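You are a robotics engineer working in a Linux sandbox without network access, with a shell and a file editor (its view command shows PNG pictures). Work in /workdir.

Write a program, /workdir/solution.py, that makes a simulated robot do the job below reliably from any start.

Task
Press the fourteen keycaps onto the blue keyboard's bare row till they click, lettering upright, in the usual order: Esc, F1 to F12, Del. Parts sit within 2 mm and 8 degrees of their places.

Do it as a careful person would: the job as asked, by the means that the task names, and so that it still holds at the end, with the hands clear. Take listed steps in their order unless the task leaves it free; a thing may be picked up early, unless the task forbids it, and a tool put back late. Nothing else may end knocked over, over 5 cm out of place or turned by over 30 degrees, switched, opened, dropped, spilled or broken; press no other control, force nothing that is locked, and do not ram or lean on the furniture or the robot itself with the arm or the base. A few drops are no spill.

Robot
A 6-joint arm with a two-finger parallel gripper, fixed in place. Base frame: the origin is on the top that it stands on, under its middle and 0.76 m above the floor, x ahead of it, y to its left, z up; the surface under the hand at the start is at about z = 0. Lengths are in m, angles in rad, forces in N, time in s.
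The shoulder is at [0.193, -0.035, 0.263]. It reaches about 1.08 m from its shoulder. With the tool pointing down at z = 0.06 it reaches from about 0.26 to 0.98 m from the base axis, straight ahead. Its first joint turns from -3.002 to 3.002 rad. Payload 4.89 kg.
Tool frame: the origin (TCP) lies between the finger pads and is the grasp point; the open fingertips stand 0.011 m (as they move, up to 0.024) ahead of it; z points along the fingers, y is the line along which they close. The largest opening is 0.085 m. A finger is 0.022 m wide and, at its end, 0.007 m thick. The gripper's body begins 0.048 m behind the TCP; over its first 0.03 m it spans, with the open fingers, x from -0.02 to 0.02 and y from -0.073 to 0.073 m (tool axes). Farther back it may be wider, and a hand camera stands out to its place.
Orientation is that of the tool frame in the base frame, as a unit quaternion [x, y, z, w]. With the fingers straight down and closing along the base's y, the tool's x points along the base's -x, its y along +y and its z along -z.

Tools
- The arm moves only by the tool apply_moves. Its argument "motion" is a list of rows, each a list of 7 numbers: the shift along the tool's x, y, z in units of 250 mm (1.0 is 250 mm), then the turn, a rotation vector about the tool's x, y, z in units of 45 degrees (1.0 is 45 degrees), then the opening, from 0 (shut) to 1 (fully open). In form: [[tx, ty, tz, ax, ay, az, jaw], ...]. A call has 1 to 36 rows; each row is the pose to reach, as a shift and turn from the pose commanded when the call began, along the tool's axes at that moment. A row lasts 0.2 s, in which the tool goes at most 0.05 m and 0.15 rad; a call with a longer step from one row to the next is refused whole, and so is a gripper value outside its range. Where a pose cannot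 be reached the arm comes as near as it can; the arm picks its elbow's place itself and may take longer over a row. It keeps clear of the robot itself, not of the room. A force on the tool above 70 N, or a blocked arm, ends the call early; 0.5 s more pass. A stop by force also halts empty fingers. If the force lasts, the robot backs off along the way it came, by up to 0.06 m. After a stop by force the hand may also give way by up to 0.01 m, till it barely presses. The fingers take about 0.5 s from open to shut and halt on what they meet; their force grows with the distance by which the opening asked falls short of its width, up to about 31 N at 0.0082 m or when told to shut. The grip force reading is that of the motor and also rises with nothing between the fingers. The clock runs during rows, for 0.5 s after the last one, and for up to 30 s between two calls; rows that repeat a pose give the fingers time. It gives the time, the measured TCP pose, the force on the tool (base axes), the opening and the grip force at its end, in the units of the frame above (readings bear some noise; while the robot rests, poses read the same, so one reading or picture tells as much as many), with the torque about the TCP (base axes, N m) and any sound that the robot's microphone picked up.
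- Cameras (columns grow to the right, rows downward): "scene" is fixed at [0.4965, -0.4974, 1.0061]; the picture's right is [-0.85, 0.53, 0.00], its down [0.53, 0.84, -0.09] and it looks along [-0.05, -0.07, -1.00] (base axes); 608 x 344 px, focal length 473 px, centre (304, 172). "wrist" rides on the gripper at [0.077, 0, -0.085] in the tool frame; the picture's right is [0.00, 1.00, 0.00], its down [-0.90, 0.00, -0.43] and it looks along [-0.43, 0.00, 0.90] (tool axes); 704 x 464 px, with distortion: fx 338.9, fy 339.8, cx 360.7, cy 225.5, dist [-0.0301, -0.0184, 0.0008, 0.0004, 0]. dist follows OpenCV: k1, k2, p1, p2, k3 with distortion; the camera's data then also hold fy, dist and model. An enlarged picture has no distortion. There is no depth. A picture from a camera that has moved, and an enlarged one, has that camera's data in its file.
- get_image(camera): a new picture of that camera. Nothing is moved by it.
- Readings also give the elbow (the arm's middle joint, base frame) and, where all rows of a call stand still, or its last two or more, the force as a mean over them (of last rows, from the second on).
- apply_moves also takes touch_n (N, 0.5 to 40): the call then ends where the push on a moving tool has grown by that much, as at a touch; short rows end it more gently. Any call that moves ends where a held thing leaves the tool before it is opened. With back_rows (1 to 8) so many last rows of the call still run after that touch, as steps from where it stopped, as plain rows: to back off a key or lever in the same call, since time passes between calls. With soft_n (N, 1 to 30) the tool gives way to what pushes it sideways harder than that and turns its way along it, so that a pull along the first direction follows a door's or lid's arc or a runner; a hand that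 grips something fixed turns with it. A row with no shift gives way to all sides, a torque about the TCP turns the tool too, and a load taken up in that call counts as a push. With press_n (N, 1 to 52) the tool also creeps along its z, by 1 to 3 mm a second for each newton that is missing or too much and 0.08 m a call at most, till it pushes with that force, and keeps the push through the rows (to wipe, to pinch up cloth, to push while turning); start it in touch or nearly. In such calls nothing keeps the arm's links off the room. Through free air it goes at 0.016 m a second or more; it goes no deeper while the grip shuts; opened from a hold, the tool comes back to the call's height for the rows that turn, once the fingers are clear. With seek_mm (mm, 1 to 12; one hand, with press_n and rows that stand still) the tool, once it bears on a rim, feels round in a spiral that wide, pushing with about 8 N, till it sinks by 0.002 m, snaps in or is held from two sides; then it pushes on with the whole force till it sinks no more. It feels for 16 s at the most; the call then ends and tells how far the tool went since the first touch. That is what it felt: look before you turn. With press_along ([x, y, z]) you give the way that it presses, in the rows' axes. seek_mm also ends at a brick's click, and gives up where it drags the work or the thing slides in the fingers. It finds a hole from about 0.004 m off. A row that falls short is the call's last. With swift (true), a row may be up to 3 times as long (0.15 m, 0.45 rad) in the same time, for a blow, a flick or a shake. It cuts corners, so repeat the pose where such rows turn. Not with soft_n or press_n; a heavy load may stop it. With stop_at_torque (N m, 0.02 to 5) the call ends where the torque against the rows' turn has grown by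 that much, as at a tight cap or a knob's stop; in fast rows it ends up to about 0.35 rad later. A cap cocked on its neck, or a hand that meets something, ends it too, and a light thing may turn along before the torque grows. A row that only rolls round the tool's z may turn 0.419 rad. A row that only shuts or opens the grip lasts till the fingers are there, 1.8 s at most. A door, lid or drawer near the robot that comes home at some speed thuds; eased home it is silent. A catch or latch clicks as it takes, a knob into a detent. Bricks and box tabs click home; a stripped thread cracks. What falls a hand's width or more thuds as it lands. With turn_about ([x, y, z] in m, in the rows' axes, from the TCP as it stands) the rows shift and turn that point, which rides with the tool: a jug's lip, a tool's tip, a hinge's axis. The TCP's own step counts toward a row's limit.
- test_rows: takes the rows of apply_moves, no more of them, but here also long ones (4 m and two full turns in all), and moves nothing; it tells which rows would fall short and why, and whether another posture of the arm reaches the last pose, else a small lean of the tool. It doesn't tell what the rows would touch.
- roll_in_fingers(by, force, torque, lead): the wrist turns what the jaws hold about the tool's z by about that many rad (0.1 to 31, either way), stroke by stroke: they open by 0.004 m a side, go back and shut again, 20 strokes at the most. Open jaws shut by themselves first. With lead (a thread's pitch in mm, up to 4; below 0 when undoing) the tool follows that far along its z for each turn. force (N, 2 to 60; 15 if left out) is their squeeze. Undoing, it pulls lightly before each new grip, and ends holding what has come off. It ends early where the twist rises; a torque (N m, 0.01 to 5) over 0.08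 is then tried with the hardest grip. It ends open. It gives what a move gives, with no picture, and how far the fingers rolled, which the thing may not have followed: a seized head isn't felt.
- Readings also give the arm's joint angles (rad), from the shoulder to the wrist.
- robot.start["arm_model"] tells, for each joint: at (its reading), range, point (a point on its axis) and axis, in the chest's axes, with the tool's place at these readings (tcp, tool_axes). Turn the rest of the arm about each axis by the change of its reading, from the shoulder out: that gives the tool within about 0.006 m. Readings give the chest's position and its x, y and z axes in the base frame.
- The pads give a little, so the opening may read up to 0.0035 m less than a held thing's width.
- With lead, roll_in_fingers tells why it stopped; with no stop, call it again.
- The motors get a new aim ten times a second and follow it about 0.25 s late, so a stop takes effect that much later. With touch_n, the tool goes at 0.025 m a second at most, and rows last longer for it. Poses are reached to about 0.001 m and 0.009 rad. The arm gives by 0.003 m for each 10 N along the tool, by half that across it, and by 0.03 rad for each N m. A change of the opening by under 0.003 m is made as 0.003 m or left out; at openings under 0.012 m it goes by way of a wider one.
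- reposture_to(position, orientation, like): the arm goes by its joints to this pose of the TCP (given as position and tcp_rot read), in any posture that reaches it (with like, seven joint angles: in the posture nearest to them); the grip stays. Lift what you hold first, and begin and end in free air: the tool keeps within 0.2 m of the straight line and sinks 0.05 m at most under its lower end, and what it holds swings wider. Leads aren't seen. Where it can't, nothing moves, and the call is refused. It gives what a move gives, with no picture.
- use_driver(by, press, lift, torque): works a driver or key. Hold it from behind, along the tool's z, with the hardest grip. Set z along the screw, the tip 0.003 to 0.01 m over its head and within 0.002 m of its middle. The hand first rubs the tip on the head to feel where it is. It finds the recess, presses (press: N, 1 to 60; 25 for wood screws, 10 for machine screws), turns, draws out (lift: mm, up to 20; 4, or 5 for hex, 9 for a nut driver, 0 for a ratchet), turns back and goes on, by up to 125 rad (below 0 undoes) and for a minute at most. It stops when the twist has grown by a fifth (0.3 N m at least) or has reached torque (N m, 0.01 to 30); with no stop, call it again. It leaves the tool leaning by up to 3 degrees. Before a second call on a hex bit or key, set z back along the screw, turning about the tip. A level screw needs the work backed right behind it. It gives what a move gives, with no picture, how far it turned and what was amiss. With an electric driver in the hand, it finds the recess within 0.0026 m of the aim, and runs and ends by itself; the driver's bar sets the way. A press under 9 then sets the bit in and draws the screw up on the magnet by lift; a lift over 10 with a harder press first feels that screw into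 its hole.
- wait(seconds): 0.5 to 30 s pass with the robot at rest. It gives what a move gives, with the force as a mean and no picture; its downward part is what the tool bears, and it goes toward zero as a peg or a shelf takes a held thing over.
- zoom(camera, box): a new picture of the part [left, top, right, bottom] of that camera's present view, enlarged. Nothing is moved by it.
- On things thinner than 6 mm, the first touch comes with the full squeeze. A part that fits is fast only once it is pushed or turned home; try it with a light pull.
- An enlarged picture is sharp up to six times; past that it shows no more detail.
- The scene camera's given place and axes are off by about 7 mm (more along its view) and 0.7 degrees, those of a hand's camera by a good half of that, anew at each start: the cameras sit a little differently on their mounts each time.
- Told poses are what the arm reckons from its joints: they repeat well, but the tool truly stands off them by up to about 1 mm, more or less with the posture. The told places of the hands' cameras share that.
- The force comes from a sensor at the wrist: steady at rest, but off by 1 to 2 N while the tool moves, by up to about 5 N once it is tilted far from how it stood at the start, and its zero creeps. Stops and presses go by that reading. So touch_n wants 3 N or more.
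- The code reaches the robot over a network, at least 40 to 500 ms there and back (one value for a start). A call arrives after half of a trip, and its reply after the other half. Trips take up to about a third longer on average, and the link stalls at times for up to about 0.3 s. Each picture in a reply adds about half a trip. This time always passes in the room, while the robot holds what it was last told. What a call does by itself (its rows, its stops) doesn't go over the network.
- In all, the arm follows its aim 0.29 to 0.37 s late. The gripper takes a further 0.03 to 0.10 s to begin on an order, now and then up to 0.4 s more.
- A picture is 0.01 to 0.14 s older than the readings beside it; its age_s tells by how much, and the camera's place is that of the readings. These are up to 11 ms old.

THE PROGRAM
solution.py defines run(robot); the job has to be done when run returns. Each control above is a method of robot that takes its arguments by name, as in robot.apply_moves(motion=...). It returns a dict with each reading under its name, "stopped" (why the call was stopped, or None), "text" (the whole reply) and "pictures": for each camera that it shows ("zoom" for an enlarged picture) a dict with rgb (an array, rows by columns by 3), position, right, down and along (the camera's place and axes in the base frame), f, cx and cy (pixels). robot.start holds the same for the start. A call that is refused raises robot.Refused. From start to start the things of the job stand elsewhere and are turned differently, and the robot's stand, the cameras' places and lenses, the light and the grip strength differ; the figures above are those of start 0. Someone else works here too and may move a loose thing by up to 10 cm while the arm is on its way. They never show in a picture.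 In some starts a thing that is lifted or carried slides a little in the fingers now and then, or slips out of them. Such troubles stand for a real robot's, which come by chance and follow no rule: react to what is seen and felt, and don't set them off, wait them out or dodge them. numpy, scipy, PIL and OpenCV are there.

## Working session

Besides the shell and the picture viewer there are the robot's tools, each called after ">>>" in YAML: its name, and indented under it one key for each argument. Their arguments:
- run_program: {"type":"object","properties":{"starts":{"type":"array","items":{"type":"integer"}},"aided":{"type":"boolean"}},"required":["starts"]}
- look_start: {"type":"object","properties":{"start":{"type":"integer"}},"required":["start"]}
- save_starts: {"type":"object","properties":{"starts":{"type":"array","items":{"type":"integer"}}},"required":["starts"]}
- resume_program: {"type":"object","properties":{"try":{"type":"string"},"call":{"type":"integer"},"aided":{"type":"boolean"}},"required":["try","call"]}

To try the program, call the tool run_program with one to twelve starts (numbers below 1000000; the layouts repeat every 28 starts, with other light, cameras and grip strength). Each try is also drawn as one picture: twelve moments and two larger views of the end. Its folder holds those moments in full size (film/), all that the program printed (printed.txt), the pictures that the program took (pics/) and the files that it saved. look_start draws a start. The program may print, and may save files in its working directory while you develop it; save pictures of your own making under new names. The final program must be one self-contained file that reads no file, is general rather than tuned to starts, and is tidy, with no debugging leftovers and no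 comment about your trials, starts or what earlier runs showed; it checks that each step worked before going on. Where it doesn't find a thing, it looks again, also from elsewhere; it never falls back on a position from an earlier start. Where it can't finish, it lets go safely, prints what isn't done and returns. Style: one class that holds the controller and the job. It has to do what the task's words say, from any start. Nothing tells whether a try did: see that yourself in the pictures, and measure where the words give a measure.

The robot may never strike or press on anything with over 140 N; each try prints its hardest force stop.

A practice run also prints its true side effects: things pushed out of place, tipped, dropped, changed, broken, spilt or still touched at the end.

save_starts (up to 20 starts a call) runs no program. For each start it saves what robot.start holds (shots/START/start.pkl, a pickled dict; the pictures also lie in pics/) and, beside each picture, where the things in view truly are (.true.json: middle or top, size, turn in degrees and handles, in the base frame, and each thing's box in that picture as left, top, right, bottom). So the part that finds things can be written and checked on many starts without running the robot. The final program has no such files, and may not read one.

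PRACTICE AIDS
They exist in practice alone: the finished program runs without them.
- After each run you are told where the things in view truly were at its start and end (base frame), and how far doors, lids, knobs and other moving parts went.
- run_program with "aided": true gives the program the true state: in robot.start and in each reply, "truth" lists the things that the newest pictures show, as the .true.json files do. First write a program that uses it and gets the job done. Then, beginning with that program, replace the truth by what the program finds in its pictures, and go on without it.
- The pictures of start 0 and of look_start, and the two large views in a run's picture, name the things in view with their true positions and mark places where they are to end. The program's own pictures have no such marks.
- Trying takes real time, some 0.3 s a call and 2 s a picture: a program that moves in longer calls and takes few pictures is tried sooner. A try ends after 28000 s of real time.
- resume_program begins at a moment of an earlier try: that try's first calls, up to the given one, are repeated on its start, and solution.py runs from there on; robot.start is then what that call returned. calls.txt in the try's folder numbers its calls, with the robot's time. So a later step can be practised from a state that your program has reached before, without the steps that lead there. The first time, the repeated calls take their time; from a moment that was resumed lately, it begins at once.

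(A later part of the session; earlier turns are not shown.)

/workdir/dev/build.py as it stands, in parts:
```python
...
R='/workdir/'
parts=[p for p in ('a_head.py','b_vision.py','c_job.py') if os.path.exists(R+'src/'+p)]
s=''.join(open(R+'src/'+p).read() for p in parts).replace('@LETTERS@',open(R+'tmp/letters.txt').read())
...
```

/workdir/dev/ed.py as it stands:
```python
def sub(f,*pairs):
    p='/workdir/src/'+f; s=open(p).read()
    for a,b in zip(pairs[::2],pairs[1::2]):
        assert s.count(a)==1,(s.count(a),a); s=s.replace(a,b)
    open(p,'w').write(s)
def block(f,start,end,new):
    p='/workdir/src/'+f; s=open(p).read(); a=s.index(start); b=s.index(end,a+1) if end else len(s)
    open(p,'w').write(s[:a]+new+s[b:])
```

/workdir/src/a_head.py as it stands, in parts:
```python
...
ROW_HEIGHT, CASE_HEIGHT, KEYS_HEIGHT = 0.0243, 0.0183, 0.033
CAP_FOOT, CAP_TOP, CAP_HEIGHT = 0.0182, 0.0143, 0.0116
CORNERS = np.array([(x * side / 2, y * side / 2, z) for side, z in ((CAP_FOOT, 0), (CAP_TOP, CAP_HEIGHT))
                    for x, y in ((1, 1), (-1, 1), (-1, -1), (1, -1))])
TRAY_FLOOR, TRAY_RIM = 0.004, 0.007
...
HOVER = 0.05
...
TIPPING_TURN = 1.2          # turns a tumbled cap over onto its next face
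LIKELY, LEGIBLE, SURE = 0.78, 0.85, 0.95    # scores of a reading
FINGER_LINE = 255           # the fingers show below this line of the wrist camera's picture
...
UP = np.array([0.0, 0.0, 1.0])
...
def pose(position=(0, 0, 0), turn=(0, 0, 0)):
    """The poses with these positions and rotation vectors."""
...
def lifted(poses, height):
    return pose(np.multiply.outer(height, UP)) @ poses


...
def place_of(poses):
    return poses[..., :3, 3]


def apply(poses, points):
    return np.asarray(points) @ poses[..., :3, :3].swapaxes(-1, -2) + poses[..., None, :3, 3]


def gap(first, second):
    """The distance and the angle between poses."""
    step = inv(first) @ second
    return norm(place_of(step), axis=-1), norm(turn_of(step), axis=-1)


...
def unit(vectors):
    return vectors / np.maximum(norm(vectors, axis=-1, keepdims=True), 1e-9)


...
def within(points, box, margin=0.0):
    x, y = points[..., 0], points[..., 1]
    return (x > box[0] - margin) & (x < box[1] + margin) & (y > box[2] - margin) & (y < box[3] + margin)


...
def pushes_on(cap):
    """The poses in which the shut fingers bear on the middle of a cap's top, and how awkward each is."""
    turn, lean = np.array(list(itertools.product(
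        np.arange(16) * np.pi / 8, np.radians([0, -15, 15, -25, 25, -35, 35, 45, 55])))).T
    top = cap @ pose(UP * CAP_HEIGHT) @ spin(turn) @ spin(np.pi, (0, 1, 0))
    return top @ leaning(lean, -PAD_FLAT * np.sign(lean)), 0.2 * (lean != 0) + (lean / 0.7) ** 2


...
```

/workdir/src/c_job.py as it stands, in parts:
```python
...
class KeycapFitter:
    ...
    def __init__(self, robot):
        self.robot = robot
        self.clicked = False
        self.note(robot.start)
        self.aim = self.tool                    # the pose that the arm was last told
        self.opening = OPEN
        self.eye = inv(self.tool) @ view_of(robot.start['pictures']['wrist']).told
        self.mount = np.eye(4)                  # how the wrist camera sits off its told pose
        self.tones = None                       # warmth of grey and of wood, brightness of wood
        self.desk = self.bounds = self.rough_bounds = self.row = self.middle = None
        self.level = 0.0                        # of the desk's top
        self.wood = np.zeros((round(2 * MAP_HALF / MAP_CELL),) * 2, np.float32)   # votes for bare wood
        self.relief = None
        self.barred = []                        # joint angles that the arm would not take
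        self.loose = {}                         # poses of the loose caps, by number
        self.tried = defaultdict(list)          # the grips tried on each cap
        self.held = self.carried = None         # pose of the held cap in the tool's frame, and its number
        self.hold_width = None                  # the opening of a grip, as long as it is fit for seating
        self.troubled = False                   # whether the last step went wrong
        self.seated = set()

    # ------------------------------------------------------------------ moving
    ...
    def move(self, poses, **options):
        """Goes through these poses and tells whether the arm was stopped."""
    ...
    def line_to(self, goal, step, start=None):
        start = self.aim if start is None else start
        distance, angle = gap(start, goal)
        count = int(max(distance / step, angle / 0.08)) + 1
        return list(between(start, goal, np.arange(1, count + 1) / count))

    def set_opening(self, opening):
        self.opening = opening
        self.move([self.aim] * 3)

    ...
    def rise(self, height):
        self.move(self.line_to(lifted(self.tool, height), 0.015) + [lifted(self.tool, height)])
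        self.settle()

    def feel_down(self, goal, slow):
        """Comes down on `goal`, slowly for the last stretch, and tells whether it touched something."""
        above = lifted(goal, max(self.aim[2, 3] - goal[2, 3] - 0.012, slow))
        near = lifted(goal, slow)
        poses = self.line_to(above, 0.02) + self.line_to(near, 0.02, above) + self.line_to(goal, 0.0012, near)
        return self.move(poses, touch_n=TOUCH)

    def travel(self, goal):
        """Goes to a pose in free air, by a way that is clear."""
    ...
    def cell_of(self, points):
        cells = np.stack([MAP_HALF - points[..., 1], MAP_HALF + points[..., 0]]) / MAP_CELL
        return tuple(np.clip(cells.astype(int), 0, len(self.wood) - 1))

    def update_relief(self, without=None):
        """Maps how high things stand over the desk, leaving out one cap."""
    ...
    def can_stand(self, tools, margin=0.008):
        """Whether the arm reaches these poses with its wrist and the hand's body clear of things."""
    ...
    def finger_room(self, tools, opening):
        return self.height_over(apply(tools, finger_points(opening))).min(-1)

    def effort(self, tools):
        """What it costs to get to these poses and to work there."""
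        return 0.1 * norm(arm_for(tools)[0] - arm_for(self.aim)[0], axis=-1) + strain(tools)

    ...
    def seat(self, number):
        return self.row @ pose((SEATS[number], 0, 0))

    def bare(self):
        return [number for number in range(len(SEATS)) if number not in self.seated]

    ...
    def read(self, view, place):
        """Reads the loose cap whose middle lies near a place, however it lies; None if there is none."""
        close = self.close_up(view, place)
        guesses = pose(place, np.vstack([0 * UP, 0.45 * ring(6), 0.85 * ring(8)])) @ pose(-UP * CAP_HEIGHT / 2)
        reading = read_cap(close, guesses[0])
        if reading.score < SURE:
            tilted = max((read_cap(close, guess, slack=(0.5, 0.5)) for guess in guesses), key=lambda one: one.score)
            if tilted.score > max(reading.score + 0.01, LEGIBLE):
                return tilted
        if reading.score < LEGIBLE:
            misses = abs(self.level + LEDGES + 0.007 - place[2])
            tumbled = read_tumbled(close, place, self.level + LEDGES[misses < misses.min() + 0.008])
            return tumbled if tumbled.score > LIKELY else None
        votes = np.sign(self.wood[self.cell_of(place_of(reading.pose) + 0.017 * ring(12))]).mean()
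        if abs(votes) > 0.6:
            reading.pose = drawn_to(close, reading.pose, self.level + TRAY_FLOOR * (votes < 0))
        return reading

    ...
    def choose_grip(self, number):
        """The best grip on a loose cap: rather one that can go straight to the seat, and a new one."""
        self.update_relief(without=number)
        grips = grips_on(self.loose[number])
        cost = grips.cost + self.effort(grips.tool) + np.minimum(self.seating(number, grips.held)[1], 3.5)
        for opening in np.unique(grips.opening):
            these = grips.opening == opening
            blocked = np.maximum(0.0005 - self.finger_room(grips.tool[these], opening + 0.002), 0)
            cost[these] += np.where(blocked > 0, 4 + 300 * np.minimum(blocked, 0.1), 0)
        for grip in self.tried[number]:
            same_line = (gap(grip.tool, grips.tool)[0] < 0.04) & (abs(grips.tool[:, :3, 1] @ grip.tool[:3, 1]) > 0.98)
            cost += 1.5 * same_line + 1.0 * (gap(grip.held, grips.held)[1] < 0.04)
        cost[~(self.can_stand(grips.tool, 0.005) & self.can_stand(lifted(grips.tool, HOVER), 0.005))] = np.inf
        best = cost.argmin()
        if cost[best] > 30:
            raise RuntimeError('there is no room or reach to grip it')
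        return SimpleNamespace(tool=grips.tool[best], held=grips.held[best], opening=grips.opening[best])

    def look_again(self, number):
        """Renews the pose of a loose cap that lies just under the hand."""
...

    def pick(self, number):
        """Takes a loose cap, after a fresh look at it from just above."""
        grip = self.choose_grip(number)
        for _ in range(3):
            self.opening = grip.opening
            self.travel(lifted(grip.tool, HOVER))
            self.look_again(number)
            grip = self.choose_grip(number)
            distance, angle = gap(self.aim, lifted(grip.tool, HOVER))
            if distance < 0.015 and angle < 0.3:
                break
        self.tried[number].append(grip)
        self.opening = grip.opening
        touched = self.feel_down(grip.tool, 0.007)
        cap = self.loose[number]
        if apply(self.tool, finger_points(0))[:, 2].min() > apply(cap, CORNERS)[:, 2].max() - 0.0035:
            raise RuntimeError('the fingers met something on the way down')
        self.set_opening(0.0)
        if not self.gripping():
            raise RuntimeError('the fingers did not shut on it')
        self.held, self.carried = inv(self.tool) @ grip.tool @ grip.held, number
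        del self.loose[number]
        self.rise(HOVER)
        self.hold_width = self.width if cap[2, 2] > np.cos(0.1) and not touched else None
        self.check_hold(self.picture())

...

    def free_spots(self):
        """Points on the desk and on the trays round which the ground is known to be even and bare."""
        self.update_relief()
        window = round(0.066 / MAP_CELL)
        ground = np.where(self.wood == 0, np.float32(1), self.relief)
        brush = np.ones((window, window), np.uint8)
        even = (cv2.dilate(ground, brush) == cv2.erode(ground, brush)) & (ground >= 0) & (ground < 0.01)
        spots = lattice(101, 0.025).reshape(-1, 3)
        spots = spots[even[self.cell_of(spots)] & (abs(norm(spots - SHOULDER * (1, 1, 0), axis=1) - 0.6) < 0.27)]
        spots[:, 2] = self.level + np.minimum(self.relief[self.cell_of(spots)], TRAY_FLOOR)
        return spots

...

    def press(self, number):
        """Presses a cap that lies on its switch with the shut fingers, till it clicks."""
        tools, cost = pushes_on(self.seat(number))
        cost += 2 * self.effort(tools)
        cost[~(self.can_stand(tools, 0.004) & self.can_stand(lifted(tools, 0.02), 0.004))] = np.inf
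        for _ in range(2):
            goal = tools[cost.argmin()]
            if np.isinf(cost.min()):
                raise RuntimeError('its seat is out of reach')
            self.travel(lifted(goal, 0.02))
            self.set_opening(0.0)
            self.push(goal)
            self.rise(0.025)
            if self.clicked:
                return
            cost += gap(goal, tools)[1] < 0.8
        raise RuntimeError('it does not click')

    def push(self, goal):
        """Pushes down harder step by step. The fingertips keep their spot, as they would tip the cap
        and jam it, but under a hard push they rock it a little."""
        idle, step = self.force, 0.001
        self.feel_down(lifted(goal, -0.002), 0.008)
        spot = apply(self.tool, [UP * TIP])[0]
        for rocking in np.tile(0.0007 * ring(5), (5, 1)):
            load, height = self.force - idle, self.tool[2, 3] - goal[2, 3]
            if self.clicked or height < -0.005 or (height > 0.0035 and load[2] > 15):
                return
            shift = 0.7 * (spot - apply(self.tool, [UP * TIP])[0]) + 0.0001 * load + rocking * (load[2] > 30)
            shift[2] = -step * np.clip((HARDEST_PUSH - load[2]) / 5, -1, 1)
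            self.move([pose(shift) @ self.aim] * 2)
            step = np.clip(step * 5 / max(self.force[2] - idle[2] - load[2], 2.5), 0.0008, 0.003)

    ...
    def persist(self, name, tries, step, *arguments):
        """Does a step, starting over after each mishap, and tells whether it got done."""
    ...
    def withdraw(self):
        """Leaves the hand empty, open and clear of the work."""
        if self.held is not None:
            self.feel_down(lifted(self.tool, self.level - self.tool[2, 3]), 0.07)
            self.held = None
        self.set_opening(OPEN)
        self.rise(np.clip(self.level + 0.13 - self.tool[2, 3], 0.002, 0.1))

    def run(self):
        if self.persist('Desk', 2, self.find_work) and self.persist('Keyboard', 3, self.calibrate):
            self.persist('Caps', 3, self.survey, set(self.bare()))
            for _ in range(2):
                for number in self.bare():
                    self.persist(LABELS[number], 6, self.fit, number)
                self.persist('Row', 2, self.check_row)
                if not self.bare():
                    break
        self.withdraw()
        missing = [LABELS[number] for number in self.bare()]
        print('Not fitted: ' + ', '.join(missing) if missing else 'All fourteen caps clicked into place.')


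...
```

View /workdir/dev/o.png

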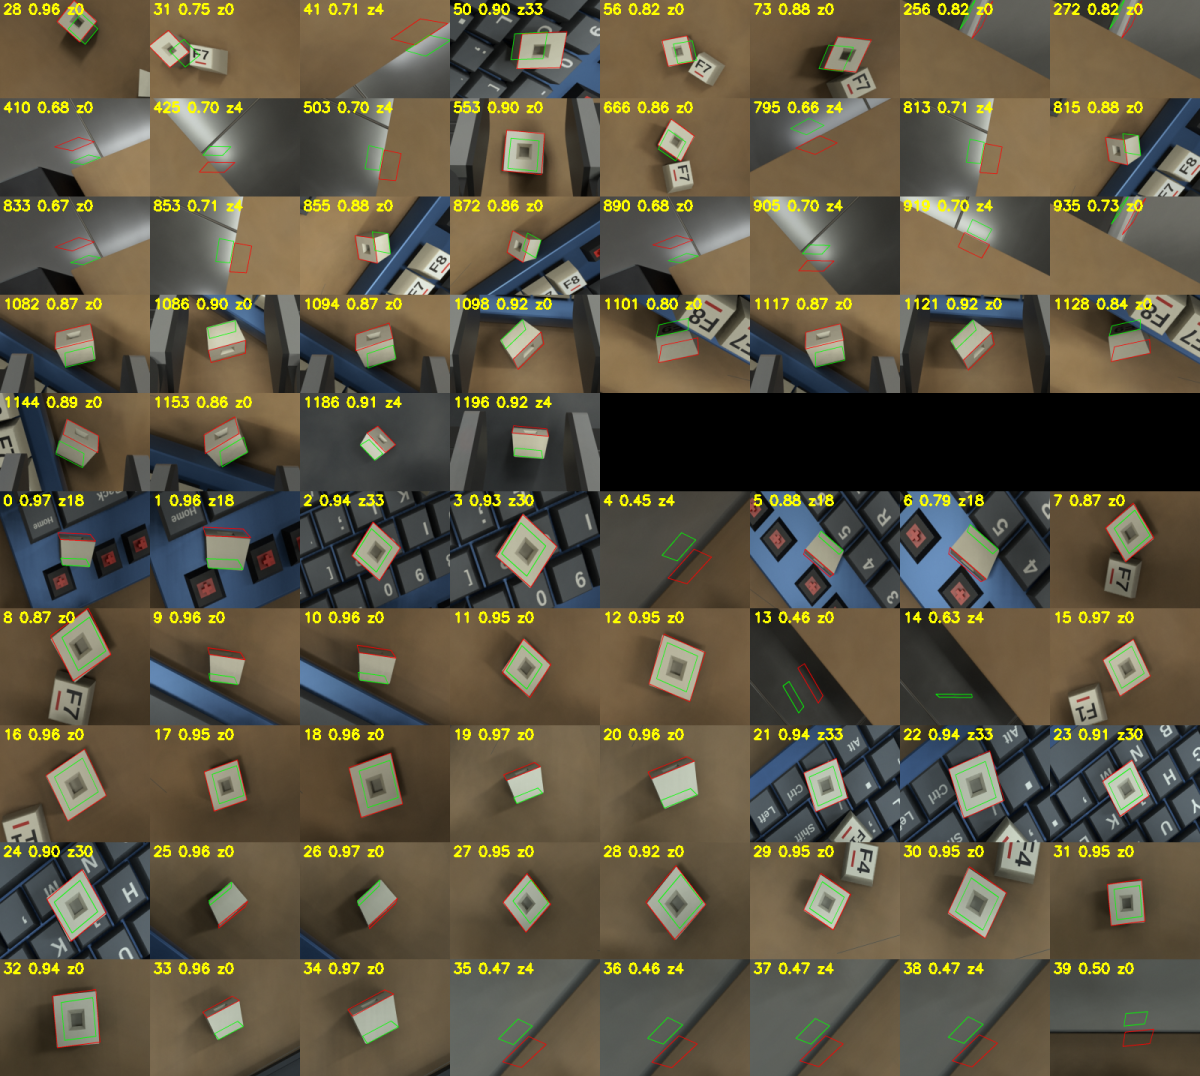

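```bash
cd /workdir/dev; cat > e2.py <<'EOF'
from ed import *
sub('a_head.py','LIKELY, LEGIBLE, SURE = 0.78','LIKELY, LEGIBLE, SURE = 0.75')
sub('c_job.py','''            return tumbled if tumbled.score > LIKELY else None
''','''            on_desk = within(place_of(inv(self.desk) @ tumbled.pose), self.bounds, -0.002)
            return tumbled if on_desk and tumbled.score > LIKELY else None
''','''        for opening in np.unique(grips.opening):
            these = grips.opening == opening
            blocked = np.maximum(0.0005 - self.finger_room(grips.tool[these], opening + 0.002), 0)
            cost[these] += np.where(blocked > 0, 4 + 300 * np.minimum(blocked, 0.1), 0)
''','''        blocked = np.array([0.0005 - self.finger_room(*grip) for grip in zip(grips.tool, grips.opening + 0.002)])
        cost += np.where(blocked > 0, 4 + 300 * np.minimum(blocked, 0.1), 0)
''','''        return SimpleNamespace(tool=grips.tool[best], held=grips.held[best], opening=grips.opening[best])
''','''        return SimpleNamespace(tool=grips.tool[best], held=grips.held[best], opening=grips.opening[best],
                               hemmed_in=blocked[best] > 0.005)
''','''    def pick(self, number):
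        """Takes a loose cap, after a fresh look at it from just above."""
        grip = self.choose_grip(number)
        for _ in range(3):
            self.opening = grip.opening
            self.travel(lifted(grip.tool, HOVER))
            self.look_again(number)
            grip = self.choose_grip(number)
            distance, angle = gap(self.aim, lifted(grip.tool, HOVER))
            if distance < 0.015 and angle < 0.3:
                break
''','''    def drag_clear(self, number):
        """Draws a cap that leaves the fingers no room out into the open, under the shut fingertips."""
        corners = apply(self.loose[number], CORNERS)
        top = np.r_[corners[:, :2].mean(0), corners[:, 2].max()]
        spots = self.free_spots(without=number)
        goal = self.come_over(pose(top - UP * CAP_HEIGHT))
        shift = pose(0.02 * unit((spots[norm(spots - top, axis=1).argmin()] - top) * (1, 1, 0)))
        if self.feel_down(lifted(goal, -0.003), 0.008):
            self.move(self.line_to(lifted(self.aim, -0.001), 0.001) + self.line_to(shift @ lifted(self.aim, -0.001), 0.003))
            self.loose[number] = shift @ self.loose[number]
        self.rise(0.03)

    def pick(self, number):
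        """Takes a loose cap, after a fresh look at it from just above."""
        grip = self.choose_grip(number)
        for _ in range(4):
            self.opening = grip.opening
            self.travel(lifted(grip.tool, HOVER))
            self.look_again(number)
            grip = self.choose_grip(number)
            distance, angle = gap(self.aim, lifted(grip.tool, HOVER))
            if grip.hemmed_in and self.loose[number][2, 3] < self.level + CASE_HEIGHT - 0.001:
                self.drag_clear(number)
                grip = self.choose_grip(number)
            elif distance < 0.015 and angle < 0.3:
                break
        else:
            raise RuntimeError('no way to grip it was found')
''','''    def free_spots(self):
        """Points on the desk and on the trays round which the ground is known to be even and bare."""
        self.update_relief()
''','''    def free_spots(self, without=None):
        """Points on the desk and on the trays round which the ground is known to be even and bare."""
        self.update_relief(without)
''','''        spots[:, 2] = self.level + np.minimum(self.relief[self.cell_of(spots)], TRAY_FLOOR)
''','''        if len(spots) == 0:
            raise RuntimeError('there is no free spot')
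        spots[:, 2] = self.level + np.minimum(self.relief[self.cell_of(spots)], TRAY_FLOOR)
''')
block('c_job.py','''    def press(self, number):''','''    def push(self, goal):''','''    def come_over(self, cap, other_than=None):
        """Brings the shut fingers over a cap, and gives the pose in which they bear on its top."""
        tools, cost = pushes_on(cap)
        cost += 2 * self.effort(tools) + 300 * np.maximum(-0.002 - self.finger_room(tools, 0), 0)
        if other_than is not None:
            cost += gap(other_than, tools)[1] < 0.8
        cost[~(self.can_stand(tools, 0.004) & self.can_stand(lifted(tools, 0.02), 0.004))] = np.inf
        if np.isinf(cost.min()):
            raise RuntimeError('its top is out of reach')
        self.travel(lifted(tools[cost.argmin()], 0.02))
        self.set_opening(0.0)
        return tools[cost.argmin()]

    def press(self, number):
        """Presses a cap that lies on its switch with the shut fingers, till it clicks."""
        goal = None
        for _ in range(2):
            goal = self.come_over(self.seat(number), other_than=goal)
            self.push(goal)
            self.rise(0.025)
            if self.clicked:
                return
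        raise RuntimeError('it does not click')

''')
sub('c_job.py','''        self.withdraw()
        missing''','''        self.troubled = False
        self.persist('Hand', 1, self.withdraw)
        missing''')
EOF
python3 e2.py; python3 build.py hook.py; python3 -c "import sol"; cat t16.py | head -30
```

```text
from lib import *
def job_from(d,c=None):
    fs=sorted(glob.glob(f'/workdir/runs/{d}/v*_get_.pkl')); v=ld(fs[-1] if c is None else glob.glob(f'/workdir/runs/{d}/v{c:04d}*')[0])
    j=KeycapFitter.__new__(KeycapFitter); D=v.d
    j.row,j.desk,j.bounds,j.tones,j.mount=D['row'],D['desk'],D['bounds'],D['tones'],D['mount']; j.tool=j.aim=D['tool']; j.level=j.row[2,3]-ROW_HEIGHT
    j.eye=pose((0.077,0,-0.085))@pose(turn=Rotation.from_matrix(np.array([[0,1,0],[-.9,0,-.43],[-.43,0,.9]]).T).as_rotvec())
    j.middle=apply(j.row,[(0,-.053,-ROW_HEIGHT)])[0]
    r=cv2.imread(f'/workdir/runs/{d}/relief.png'); j.wood=((r[...,1]>0)*1.-(r[...,2]>0)).astype(np.float32); j.seated=set(); j.loose={}; j.barred=[]; j.held=None; j.update_relief(); return j
if __name__=='__main__':
    j=job_from('020_start17'); print(mm(j.row), j.bounds, mm(j.desk))
    for n in (11,12,13):
        print(n,place_of(j.seat(n)),apply(inv(j.desk),[place_of(j.seat(n))]))
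        for q in (0,np.pi):
            out=[]
            for lean in np.radians(np.arange(-40,60,5)):
                hand=pose(-UP*GRIP_HEIGHT)@leaning(np.array([lean]),-PAD_FLAT*np.clip(np.array([lean])/.45,-1,1))
                t=j.seat(n)@spin(q)@spin(np.pi,(0,1,0))@hand; held=inv(t)@j.seat(n)
                s=j.sighting_pose(t,held)
                out.append(f"{np.degrees(lean):.0f}:{arm_for(t)[2][0]*1e3:.0f}{'+' if j.can_stand(t,.005)[0] else 'x'}{'+' if j.can_stand(s,.005)[0] else 'x'}")
            print('  ',' '.join(out))
```

>>> resume_program:
  try: "022_start2"
  call: 221
  aided: true

```text
start 2: the program ran to its end; ended at 1759 s after 753 calls; force stops 0; side effects: none; picture: runs/026_start2/film.png
truly, at the start (base frame, m): blue keyboard middle [0.652, 0.291, -0.003], turned 43.0 degrees; keycap middle [0.361, 0.423, -0.014], turned -100.0 degrees; keycap middle [0.64, 0.536, -0.01], turned -82.0 degrees; keycap middle [0.314, 0.406, -0.014], turned -71.0 degrees; keycap middle [0.595, 0.504, -0.01], turned 28.0 degrees; keycap middle [0.767, 0.47, -0.014], turned 140.0 degrees; keycap middle [0.43, 0.502, -0.014], turned -30.0 degrees; keycap middle [0.657, 0.696, -0.014], turned 164.0 degrees; keycap middle [0.502, 0.593, -0.014], turned 150.0 degrees; keycap middle [0.374, 0.31, -0.01], turned 43.0 degrees; keycap middle [0.382, 0.469, -0.014], turned 68.0 degrees; keycap middle [0.461, 0.567, -0.014], turned 79.0 degrees; keycap middle [0.475, 0.41, -0.01], turned -98.0 degrees; keycap middle [0.561, 0.44, -0.01], turned 63.0 degrees; keycap middle [0.41, 0.351, -0.01], turned 165.0 degrees; drying tray middle [0.429, 0.35, -0.016], turned -134.0 degrees
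truly, at the end (base frame, m): blue keyboard middle [0.652, 0.291, -0.003], turned 43.0 degrees; keycap middle [0.511, 0.233, 0.01], turned 39.0 degrees; keycap middle [0.532, 0.253, 0.01], turned 41.0 degrees; keycap middle [0.546, 0.266, 0.01], turned 43.0 degrees; keycap middle [0.559, 0.279, 0.01], turned 43.0 degrees; keycap middle [0.573, 0.292, 0.01], turned 43.0 degrees; keycap middle [0.594, 0.311, 0.01], turned 43.0 degrees; keycap middle [0.608, 0.324, 0.01], turned 43.0 degrees; keycap middle [0.622, 0.337, 0.01], turned 43.0 degrees; keycap middle [0.636, 0.35, 0.01], turned 43.0 degrees; keycap middle [0.657, 0.37, 0.01], turned 43.0 degrees; keycap middle [0.671, 0.383, 0.01], turned 43.0 degrees; keycap middle [0.685, 0.396, 0.01], turned 42.0 degrees; keycap middle [0.698, 0.409, 0.01], turned 43.0 degrees; keycap middle [0.719, 0.428, 0.01], turned 43.0 degrees; drying tray middle [0.429, 0.35, -0.016], turned -134.0 degrees
truly, parts that move: warming plate dial turns from -90 (shut) to 90 (open) degrees: -90 at the start, -90 to -90 on the way, -90 at the end; bath lid turns from 0 (shut) to 105 (open) degrees: -0 at the start, -0 to -0 on the way, -0 at the end; kitchen scale tare button slides from 0 (shut) to 2 (open) mm: -0 at the start, -0 to -0 on the way, -0 at the end
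F3: it was not found
F3: it was not found
F3: a move was stopped
F9: it slipped out of the fingers
All fourteen caps clicked into place.
calls 753 time 1758.7 cpu 143
```

```bash
cd /workdir; python3 dev/rep.py 26 | cut -c1-170; grep -n "drag_clear\|!!\|set_down/let_go\|read .*TUMBLED\|grip TUMB" runs/026_start2/log.txt | grep -v "set_opening" | cut -c1-150 | sed -n 1,90p
```

```text
== 026_start2
  #90   row [14, 14, 12, 11, 12] mount [-0.76 -3.65  5.45] [ 0.28  0.12 -0.57] level -20.1 ERR []
    survey [-1, 0, 1, 2, 4, 7, 12] tones [-0.07  0.55 90.85] bounds [-774.06  105.94 -998.67 -426.05] [-772.88  107.12 -998.86 -436.16]
  #103   held Esc 0.993 vs plan [-0.21  0.35 -0.73] [ 0.    0.61 -0.03] tip 4.7  UNFIT
  #187   held TUMBLED 0.474 vs plan [-0.14  0.15 -0.22] [-0.    0.05 -0.09] tip -10.9  UNFIT
  #204 t760 find_cap/pick/feel_down 10 [714.  424.5  30.7] F [1.2, 2.1, 1.1] w 0.0267 0.5  stopped in row 9: the force on 
  #207   held TUMBLED 0.674 vs plan [4.87 0.09 0.9 ] [-0.03 -0.08  0.07] tip -9.3  UNFIT
  #230   held TUMBLED 0.537 vs plan [-0.13 -0.09 -0.17] [0.2  0.02 0.06] tip -11.7  UNFIT
  #245   held TUMBLED 0.295 vs plan [-0.22 -0.06  0.07] [ 0.16  0.26 -0.01] tip -7.1 ERR [-1.95 -5.71 10.9 ] [-74.64  77.3   63.14] tilt 98 UNFIT
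  #249 !! F3: it was not found
  #271 t892 find_cap/pick/feel_down 9 [598.9 277.4  32.7] F [0.4, 0.3, 0.7] w 0.0267 0.1  stopped in row 6: the force on t
  #274   held TUMBLED 0.473 vs plan [6.77 0.48 1.29] [-0.18 -0.22 -0.01] tip -9.6 ERR [-3.45  3.23 10.95] [-76.46  75.92  64.87] tilt 97 UNFIT
  #291   held TUMBLED 0.417 vs plan [ 0.06 -0.47 -0.8 ] [-0.08  0.03 -0.12] tip -10.4  UNFIT
  #309   held TUMBLED 0.503 vs plan [ 0.71  0.24 -0.29] [-0.01  0.34 -0.22] tip -11.6 ERR [-0.64 -0.47 11.43] [-127.28  127.28    0.  ] tilt 180 UNFIT
  #323   held TUMBLED 0.277 vs plan [ 0.05 -0.36  0.2 ] [0.16 0.02 0.15] tip -9.4 ERR [-3.02  5.19 10.1 ] [ 78.65  74.63 -66.53] tilt 98 UNFIT
  #341   held TUMBLED 0.332 vs plan [-0.18  0.25 -0.24] [0.07 0.17 0.15] tip -11.6  UNFIT
  #376   held TUMBLED 0.533 vs plan [ 0.27 -0.24 -0.19] [0.32 0.11 0.1 ] tip -11.7 ERR [-0.07 -0.05 11.63] [-180.    0.    0.] tilt 180 UNFIT
  #377 t1114 find_cap/set_down/travel 15 [660.6  94.6  55.4] F [0.8, 1.0, -0.5] w 0.0 20.4  stopped in row 8: the held thing left the tool; the commanded pose is now the 
  #377 !! F3: a move was stopped
  #389   held TUMBLED 0.534 vs plan [ 0.1  -0.01  0.2 ] [ 0.07  0.18 -0.01] tip -8.6 ERR [ 1.83  5.92 10.8 ] [ 2.61 99.52 -2.2 ] tilt 98 UNFIT
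  #407   held TUMBLED 0.469 vs plan [ 0.64 -0.28  0.05] [-0.06  0.02  0.38] tip -11.9 ERR [ 0.92 -1.69 11.42] [   1.46 -179.86   -0.07] tilt 178 UNFIT
  #422   held TUMBLED 0.403 vs plan [ 0.36  0.26 -0.58] [-0.02 -0.28  0.05] tip -9.3 ERR [-2.08 -5.08 14.9 ] [-77.05  75.72  65.18] tilt 98 UNFIT
  #588 t1479 fit/pick/rise 5 [675.8 104.2  58.3] F [0.9, 0.2, -0.4] w 0.0 20.0  stopped in row 5: the held thing left the tool; the commanded pose is now the measured one
  #589 !! F9: it slipped out of the fingers
  #602   held TUMBLED 0.516 vs plan [ 0.27  0.1  -0.08] [-0.1   0.   -0.14] tip -8.3 ERR [ 5.57  1.74 10.  ] [-77.85  75.18  65.86] tilt 98 UNFIT
  #753 !! All fourteen caps clicked into place.
  #753 !! calls 753 time 1758.7 cpu 143
  leans 5 10 10 10 50* 55* 55* -5* 55* 35* 55* 50* 25*s 55* -10* 55*s 45* 10 10 10 10 10 10 -10* 10 10 10 10* 10 10 | push [11, 15, 21, 25, 15, 26, 11, 22, 16, 25, 16, 20
26:  read [680.71 324.82  19.93] TUMBLED 0.940 [680.65 325.4   21.53] [-109.58  142.8     0.  ] 
30:  read [717.57 412.58   9.23] TUMBLED 0.959 [718.98 406.57   7.2 ] [-91.92  64.36  77.75] 
40:  read [716.77 158.57 -12.07] TUMBLED 0.950 [715.67 160.17  -8.47] [-38.96 175.73   0.  ] 
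42:  read [690.49 211.42 -12.07] TUMBLED 0.967 [695.81 210.76 -11.1 ] [-120.24   32.22  101.72] 
50:  read [587.47 285.27   9.23] TUMBLED 0.916 [583.34 289.13   7.2 ] [ 30.3   96.09 -25.63] 
54:  read [681.31 327.18  19.93] TUMBLED 0.908 [681.34 326.71  24.53] [-109.58  142.8     0.  ] 
64:  read [650.45  53.79 -12.07] TUMBLED 0.955 [649.3   56.46  -8.47] [-109.58  142.8     0.  ] 
72:  read [902.9  214.06 -12.07] TUMBLED 0.945 [901.06 214.93  -8.47] [-121.61  132.71    0.  ] 
74:  read [678.93 329.25  19.93] TUMBLED 0.905 [681.06 327.46  24.53] [-109.58  142.8     0.  ] 
80:  read [649.33  55.04 -12.07] TUMBLED 0.969 [650.13  56.53  -8.47] [-109.58  142.8     0.  ] 
82:  read [860.37 145.53 -12.07] TUMBLED 0.826 [858.42 145.83  -8.47] [-15.69 179.32   0.  ] 
84:  read [716.95 159.89 -12.07] TUMBLED 0.951 [716.72 159.95  -8.47] [-38.96 175.73   0.  ] 
86:  read [904.43 214.54 -12.07] TUMBLED 0.945 [901.82 214.03  -8.47] [-121.61  132.71    0.  ] 
88:  read [689.66 215.7  -12.07] TUMBLED 0.968 [696.93 210.85 -11.1 ] [-120.24   32.22  101.72] 
92:  read [901.65 213.67 -12.07] TUMBLED 0.944 [901.16 214.79  -8.47] [-121.61  132.71    0.  ] 
100:  read [588.42 284.22   9.23] TUMBLED 0.905 [583.87 287.79   7.2 ] [ 30.3   96.09 -25.63] 
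106:  read [651.79  56.02 -12.07] TUMBLED 0.946 [649.92  55.67  -8.47] [-109.58  142.8     0.  ] 
110:  read [719.78 161.19 -12.07] TUMBLED 0.938 [716.96 159.05  -8.47] [-46.59 173.87   0.  ] 
152:#107 t597 set_down/let_go/rise 5 [425.3 324.6  66. ] F [0.4, 0.7, -0.7] w 0.0323 0.1  
259:  grip TUMBLED lean 50 open 27 direct [inf] room 3.9 q [ 0.15  1.35  0.52  1.04  1.86 -0.25]
263:  read [716.96 159.05 -14.27] TUMBLED 0.911 [717.11 159.86  -8.47] [-46.59 173.87   0.  ] 
264:  grip TUMBLED lean 50 open 27 direct [inf] room 3.9 q [ 0.15  1.36  0.52  1.04  1.86 -0.25]
275:#191 t733 set_down/let_go/rise 5 [760.8 193.7  56.8] F [1.0, 2.4, 0.6] w 0.0321 0.1  
279:  read [690.85 216.06 -12.07] TUMBLED 0.965 [697.01 211.59 -11.1 ] [-120.24   32.22  101.72] 
281:  read [681.72 330.36  19.93] TUMBLED 0.917 [682.07 327.45  24.53] [-109.58  142.8     0.  ] 
283:  read [772.16 198.41 -12.07] TUMBLED 0.892 [766.89 196.08 -11.1 ] [-21.68  97.78  18.34] 
285:  read [718.45 418.24   9.23] TUMBLED 0.770 [719.13 408.57   7.2 ] [-76.25  76.25  64.5 ] 
286:  grip TUMBLED lean 45 open 27 direct [inf] room -8.6 q [ 0.58  1.34  0.51  1.36  2.2  -0.82]
290:  read [719.13 414.28   6.24] TUMBLED 0.964 [719.3  407.09   7.2 ] [-91.92  64.36  77.75] 
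291:  grip TUMBLED lean 55 open 27 direct [inf] room -6.8 q [ 0.65  1.25  0.85  1.69  2.47 -1.08]
295:  read [717.35 412.46   6.24] TUMBLED 0.950 [718.79 406.74   7.2 ] [-88.07  67.58  74.5 ] 
296:  grip TUMBLED lean 55 open 27 direct [inf] room -6.8 q [ 0.64  1.29  0.72  1.53  2.44 -0.96]
307:#211 t776 set_down/let_go/rise 5 [724.8 483.2  57.3] F [-0.2, 0.6, 0.2] w 0.0323 0.0  
319:  read [770.48 192.72 -12.07] TUMBLED 0.960 [764.87 199.44  -7.1 ] [-17.35  98.42  14.68] 
321:  read [686.37 208.92 -12.07] TUMBLED 0.925 [695.63 211.17 -11.1 ] [-120.24   32.22  101.72] 
323:  read [678.55 325.99  19.93] TUMBLED 0.964 [680.66 326.83  24.53] [-109.58  142.8     0.  ] 
324:  grip TUMBLED lean 55 open 27 direct [inf] room 3.9 q [ 0.51  1.29  0.63  1.13  2.2  -0.53]
328:  read [680.66 326.83  18.73] TUMBLED 0.945 [681.2  326.65  24.53] [-109.58  142.8     0.  ] 
329:  grip TUMBLED lean 55 open 27 direct [inf] room 3.9 q [ 0.51  1.29  0.62  1.13  2.2  -0.53]
340:#234 t820 set_down/let_go/rise 5 [769.9 462.6  58. ] F [0.7, 1.1, 0.8] w 0.0321 0.0  
344:  read [774.78 471.6  -12.07] TUMBLED 0.937 [769.68 465.49  -7.1 ] [-55.76  87.52  47.17] ERR [-3.32 -5.51 14.9 ] [-74.64  77.3   63.14] tilt 98
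345:  grip TUMBLED lean -5 open 27 direct [inf] room 10.2 q [0.44 1.22 0.74 1.89 1.63 2.45]
350:  read [772.09 470.67  -8.06] TUMBLED 0.953 [770.95 465.29 -11.1 ] [-55.76  87.52  47.17] ERR [-2.05 -5.71 10.9 ] [-74.64  77.3   63.14] tilt 98
351:  grip TUMBLED lean -5 open 27 direct [inf] room 6.2 q [0.44 1.22 0.73 1.89 1.63 2.45]
362:#249 t857 set_down/let_go/rise 5 [607.6 531.   56.1] F [0.5, 0.1, 0.7] w 0.0316 0.2  
363:!! F3: it was not found
385:  read [588.44 284.16   9.23] TUMBLED 0.925 [583.64 288.72   7.2 ] [ 30.3   96.09 -25.63] 
386:  grip TUMBLED lean 55 open 27 direct [inf] room -7.8 q [0.04 0.97 1.34 1.46 1.05 0.41]
390:  read [588.33 285.44   6.24] TUMBLED 0.899 [584.16 288.37   7.2 ] [ 30.3   96.09 -25.63] ERR [-3.84  3.37 11.2 ] [-76.25  76.25  64.5 ] tilt 98
391:  grip TUMBLED lean 55 open 27 direct [inf] room -7.8 q [0.04 0.97 1.33 1.46 1.05 0.41]
402:#278 t908 set_down/let_go/rise 5 [781.4 257.2  61.1] F [1.0, 0.7, 0.9] w 0.0321 0.0  
406:  read [690.72 212.51 -12.07] TUMBLED 0.970 [696.87 211.55 -11.1 ] [-120.24   32.22  101.72] 
408:  read [649.21  54.34 -12.07] TUMBLED 0.971 [649.88  57.39  -8.47] [-109.58  142.8     0.  ] 
410:  read [772.01 195.86 -12.07] TUMBLED 0.849 [765.75 195.39 -11.1 ] [-21.68  97.78  18.34] 
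413:  grip TUMBLED lean 35 open 27 direct [inf] room 6.2 q [ 0.15  1.31  0.54  1.26  1.74 -0.24]
417:  read [770.94 197.81 -12.06] TUMBLED 0.888 [765.91 195.95 -11.1 ] [-17.35  98.42  14.68] 
418:  grip TUMBLED lean 35 open 27 direct [inf] room 6.2 q [ 0.13  1.32  0.52  1.24  1.69 -0.18]
429:#295 t942 set_down/let_go/rise 5 [832.7 218.1  56. ] F [-0.1, 1.6, 0.3] w 0.0321 0.1  
433:  read [859.51 145.6  -12.07] TUMBLED 0.832 [858.23 146.86  -8.47] [-23.49 178.46   0.  ] ERR [ 0.23  0.86 11.53] [ -3.14 179.97   0.  ] tilt 180
435:  read [688.   215.14 -12.07] TUMBLED 0.973 [697.65 211.16  -7.1 ] [-120.24   32.22  101.72] ERR [ 6.65 -2.84 14.9 ] [ 77.85  75.18 -65.86] tilt 9
439:  read [903.13 214.69 -12.07] TUMBLED 0.946 [901.31 214.67  -8.47] [-121.61  132.71    0.  ] ERR [-0.69 -0.33 11.53] [-126.16  128.39    0.  ] til
440:  grip TUMBLED lean 55 open 27 direct [inf] room 3.9 q [-0.16  1.25  0.98  2.13  0.61  1.45]
445:  read [901.31 214.67 -14.27] TUMBLED 0.912 [901.66 214.63  -8.47] [-121.61  132.71    0.  ] ERR [-0.34 -0.37 11.53] [-126.16  128.39    0.  ] til
446:  grip TUMBLED lean 55 open 27 direct [inf] room 3.9 q [-0.16  1.25  0.98  2.13  0.61  1.45]
457:#313 t984 set_down/let_go/rise 5 [870.  312.7  57.5] F [0.9, 1.3, -0.2] w 0.0316 0.1  
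461:  read [874.11 303.87 -12.07] TUMBLED 0.958 [872.03 309.67 -11.1 ] [ 59.92  85.58 -50.69] ERR [-1.97  5.67 10.9 ] [ 78.65  74.63 -66.53] tilt 98
462:  grip TUMBLED lean 50 open 27 direct [inf] room 6.1 q [-0.02  1.4   0.52  1.52  0.77  1.03]
466:  read [873.99 304.29 -12.06] TUMBLED 0.960 [872.28 309.59 -11.1 ] [ 59.92  85.58 -50.69] ERR [-1.72  5.59 10.9 ] [ 78.65  74.63 -66.53] tilt 98
467:  grip TUMBLED lean 50 open 27 direct [inf] room 6.1 q [-0.02  1.4   0.52  1.52  0.77  1.03]
478:#327 t1013 set_down/let_go/rise 5 [839.4 311.1  56.9] F [0.4, 1.3, 0.0] w 0.0316 0.1  
479:!! F3: it was not found
487:  read [687.32 212.36 -12.07] TUMBLED 0.966 [696.39 211.33 -11.1 ] [-120.24   32.22  101.72] 
488:  grip TUMBLED lean 25 open 30 direct [inf] room 6.4 q [ 0.26  0.84  1.77  2.84  1.95 -2.14]
493:  read [691.44 214.19 -12.06] TUMBLED 0.969 [696.57 211.16 -11.1 ] [-120.24   32.22  101.72] 
494:  grip TUMBLED lean 25 open 30 direct [inf] room 6.4 q [ 0.26  0.84  1.77  2.84  1.95 -2.14]
505:#345 t1054 set_down/let_go/rise 5 [446.1 350.5  59.3] F [1.2, 0.1, -1.1] w 0.0321 0.1  
533:  read [650.28  55.77 -12.07] TUMBLED 0.969 [650.09  55.95  -8.47] [-109.58  142.8     0.  ] 
534:  grip TUMBLED lean 55 open 27 direct [inf] room 3.9 q [ 0.19  0.97  1.49  1.91  2.4  -0.87]
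538:  read [650.09  55.95 -14.27] TUMBLED 0.961 [650.63  56.25  -8.47] [-109.58  142.8     0.  ] 
539:  grip TUMBLED lean 55 open 27 direct [inf] room 3.9 q [ 0.19  0.97  1.49  1.91  2.4  -0.87]
547:!! F3: a move was stopped
553:  read [674.78 104.8  -12.07] TUMBLED 0.963 [675.54 111.03 -11.1 ] [ 88.07  67.58 -74.5 ] ERR [ 1.54  6.03 10.9 ] [ 1.74 99.53 -1.47] tilt 98
554:  grip TUMBLED lean -10 open 27 direct [inf] room 6.3 q [-0.12  0.73  1.85  2.61  1.4  -1.42]
558:  read [674.06 105.51 -12.06] TUMBLED 0.970 [675.23 110.92 -11.1 ] [ 88.07  67.58 -74.5 ] ERR [ 1.23  5.92 10.9 ] [ 1.74 99.53 -1.47] tilt 98
559:  grip TUMBLED lean -10 open 27 direct [inf] room 6.3 q [-0.12  0.73  1.85  2.61  1.4  -1.42]
570:#393 t1145 set_down/let_go/rise 5 [675.5 118.   55.9] F [1.8, 2.0, -0.8] w 0.0316 0.0  
576:  read [861.29 146.24 -12.07] TUMBLED 0.776 [858.62 145.7   -8.47] [-15.69 179.32   0.  ] ERR [ 0.62 -0.3  11.53] [  4.71 179.94  -0.  ] tilt 180
577:  grip TUMBLED lean 35 open 30 direct [inf] room -0.0 q [ 0.19  1.12  1.17  2.46  2.16 -1.87]
581:  read [858.62 145.7  -14.27] TUMBLED 0.865 [858.55 146.61  -8.47] [-23.49 178.46   0.  ] ERR [ 0.55  0.61 11.53] [ -3.14 179.97   0.  ] tilt 180
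582:  grip TUMBLED lean 55 open 30 direct [inf] room -3.0 q [ 0.27  1.23  1.18  2.76  2.49 -2.  ]
```

```bash
cd /workdir; grep -n "sits\|held Esc\|held F1 \|grip Esc\|grip F1 \|touch set_on\|touch push" runs/026_start2/log.txt | head -24 | cut -c1-170; sed -n 165,215p runs/026_start2/log.txt | cut -c1-170
```

```text
128:  grip Esc lean 10 open 27 direct [0.] room -2.5 q [ 0.29  0.79  1.54  2.26  1.73 -1.09]
133:  grip Esc lean 5 open 27 direct [0.] room 3.6 q [ 0.26  0.78  1.59  2.33  1.65 -1.13]
140:  held Esc 0.995 vs plan [-0.21  0.35 -0.73] [ 0.    0.61 -0.03] tip 4.7  
146:  held Esc 0.993 vs plan [-0.21  0.35 -0.73] [ 0.    0.61 -0.03] tip 4.7  UNFIT
153:  grip Esc lean 10 open 27 direct [0.] room 1.1 q [0.38 0.58 2.31 3.01 1.45 2.36]
158:  grip Esc lean 10 open 27 direct [0.] room 0.9 q [0.39 0.58 2.31 3.01 1.45 2.37]
165:  held Esc 0.997 vs plan [ 0.23 -0.49 -0.12] [ 0.02  0.04 -0.03] tip 4.1  
169:  held Esc 0.997 vs plan [ 0.01  0.02 -0.11] [0.02 0.07 0.07] tip 4.1  
172:  touch set_on_switch True False [-0.44 -0.08  4.06] lean 10
178:  sits Esc True 0.998 [-0.75  0.25  0.72] [ 0.    0.   -4.22]
182:  touch push True False [ 0.4  -0.51  2.77] lean 0
187:  grip F1 lean 10 open 27 direct [0.] room 4.4 q [-0.15  0.7   1.95  2.71  1.41  1.92]
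192:  grip F1 lean 10 open 27 direct [0.] room 3.9 q [-0.15  0.7   1.95  2.71  1.41  1.92]
199:  held F1 0.992 vs plan [-0.35  0.04  0.17] [-0.06 -0.55  0.22] tip 3.9  
203:  held F1 0.997 vs plan [-0.37 -0.45  0.11] [-0.03 -0.22  0.06] tip 3.9  
206:  touch set_on_switch True False [-0.21 -0.32  3.97] lean 10
212:  sits F1 True 0.998 [-0.6  -0.    0.24] [-0.    0.   -2.25]
216:  touch push True False [0.12 0.44 2.67] lean 0
242:  touch set_on_switch True False [-0.16 -0.08  3.78] lean 10
248:  sits F2 True 0.999 [0.3  0.22 0.71] [ 0.   -0.   -0.06]
252:  touch push True False [0.55 0.06 2.77] lean 0
647:  touch set_on_switch True False [ 0.29 -0.27  3.6 ] lean 10
653:  sits F3 True 0.998 [-0.63 -0.16  0.26] [ 0.    0.   -0.11]
657:  touch push True False [0.05 0.05 2.67] lean 0
  held Esc 0.997 vs plan [ 0.23 -0.49 -0.12] [ 0.02  0.04 -0.03] tip 4.1  
#116 t610 fit/set_on_switch/travel 6 [505.9 228.3  60.1] F [0.3, 0.7, 1.0] w 0.0164 24.7  
#117 get_image fit/set_on_switch/picture
#118 zoom set_on_switch/check_hold/close_up
  held Esc 0.997 vs plan [ 0.01  0.02 -0.11] [0.02 0.07 0.07] tip 4.1  
  seat Esc [ 0.29 -0.08  0.  ] [ 0.  0. -0.]
#119 t614 fit/set_on_switch/feel_down 10 [510.1 232.5  34.7] F [0.8, 1.1, 1.4] w 0.0164 25.0  stopped in row 10: the force on the tool changed by as much as was asked; th
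  touch set_on_switch True False [-0.44 -0.08  4.06] lean 10
#120 t616 set_on_switch/let_go/set_opening 3 [510.1 232.6  34.7] F [0.78, 0.97, 0.6] w 0.0244 0.1  
#121 t617 set_on_switch/let_go/rise 4 [510.2 232.7  64.1] F [-0.3, 0.8, 0.4] w 0.0244 0.1  
#122 get_image fit/look_again/picture
#123 zoom look_again/read/close_up
  read [510.86 233.18  11.09] Esc 0.998 [510.48 232.89   4.95] [-0.    0.   38.67] 
  sits Esc True 0.998 [-0.75  0.25  0.72] [ 0.    0.   -4.22]
#124 t620 press/come_over/travel 3 [511.8 233.8  60.7] F [0.5, 1.0, 0.4] w 0.0244 0.0  
#125 t621 press/come_over/set_opening 3 [511.8 233.8  60.7] F [0.66, 1.1, 0.48] w 0.0 18.2  
#126 t624 press/push/feel_down 9 [511.6 232.7  41. ] F [0.5, 0.9, 1.5] w 0.0 15.2  stopped in row 9: the force on the tool changed by as much as was asked; the commanded 
  touch push True False [ 0.4  -0.51  2.77] lean 0
#127 t626 fit/press/push 2 [511.6 232.7  40.9] F [0.2, 0.6, 2.9] w 0.0 14.8  
#128 t627 fit/press/push 2 [511.7 232.7  40.7] F [-1.2, 0.3, 8.1] w 0.0 15.3  
#129 t628 fit/press/push 2 [511.4 232.8  39.5] F [0.5, -0.8, 11.1] w 0.0 14.9 snap 
#130 t630 fit/press/rise 3 [511.5 232.9  64. ] F [0.6, 0.5, -0.3] w 0.0 18.1  
  grip F1 lean 10 open 27 direct [0.] room 4.4 q [-0.15  0.7   1.95  2.71  1.41  1.92]
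#131 t632 fit/pick/travel 8 [651.3  84.   59.7] F [0.6, 0.6, 0.3] w 0.0267 0.1  
#132 get_image pick/look_again/picture
#133 zoom look_again/read/close_up
  read [651.79  84.37 -13.89] F1 0.999 [652.78  84.08 -20.19] [-0.   0.  61.3] 
  grip F1 lean 10 open 27 direct [0.] room 3.9 q [-0.15  0.7   1.95  2.71  1.41  1.92]
#134 t637 fit/pick/feel_down 9 [652.5  83.6   9.2] F [0.3, 0.8, 0.1] w 0.0267 0.2  
  touch pick False True [0.14 0.28 0.08] lean 10
#135 t639 fit/pick/set_opening 3 [652.6  83.7   9.1] F [0.57, 0.21, 1.1] w 0.0164 24.7  
#136 t641 fit/pick/rise 5 [652.6  83.8  58.8] F [0.9, 0.6, 0.7] w 0.0164 25.0  
#137 get_image fit/pick/picture
#138 zoom pick/check_hold/close_up
  held F1 0.992 vs plan [-0.35  0.04  0.17] [-0.06 -0.55  0.22] tip 3.9  
#139 t644 fit/set_on_switch/travel 8 [527.7 248.4  60.4] F [0.7, 0.0, 0.4] w 0.0164 24.4  
#140 get_image fit/set_on_switch/picture
#141 zoom set_on_switch/check_hold/close_up
  held F1 0.997 vs plan [-0.37 -0.45  0.11] [-0.03 -0.22  0.06] tip 3.9  
  seat F1 [-0.18  0.17  0.  ] [ 0.  0. -0.]
#142 t648 fit/set_on_switch/feel_down 10 [531.1 252.4  34.4] F [0.9, -0.2, 0.6] w 0.0164 24.8  stopped in row 9: the force on the tool changed by as much as was asked; th
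  touch set_on_switch True False [-0.21 -0.32  3.97] lean 10
#143 t650 set_on_switch/let_go/set_opening 3 [531.1 252.4  34.3] F [0.52, 0.41, 0.56] w 0.0244 0.0  
#144 t651 set_on_switch/let_go/rise 3 [531.2 253.   64.6] F [0.6, 0.5, 0.0] w 0.0244 0.1  
#145 get_image fit/look_again/picture
#146 zoom look_again/read/close_up
  read [531.81 252.33  11.  ] F1 0.998 [531.45 252.26   4.47] [-0.    0.   40.64] 
  sits F1 True 0.998 [-0.6  -0.    0.24] [-0.    0.   -2.25]
#147 t653 press/come_over/travel 3 [532.  253.1  60.8] F [0.1, 0.4, 0.3] w 0.0244 0.1  
#148 t655 press/come_over/set_opening 3 [531.9 253.2  60.6] F [0.15, 0.3, 0.37] w 0.0 17.7  
#149 t658 press/push/feel_down 9 [532.  253.1  40.9] F [1.0, 1.0, 1.4] w 0.0 14.8  stopped in row 9: the force on the tool changed by as much as was asked; the commanded 
```

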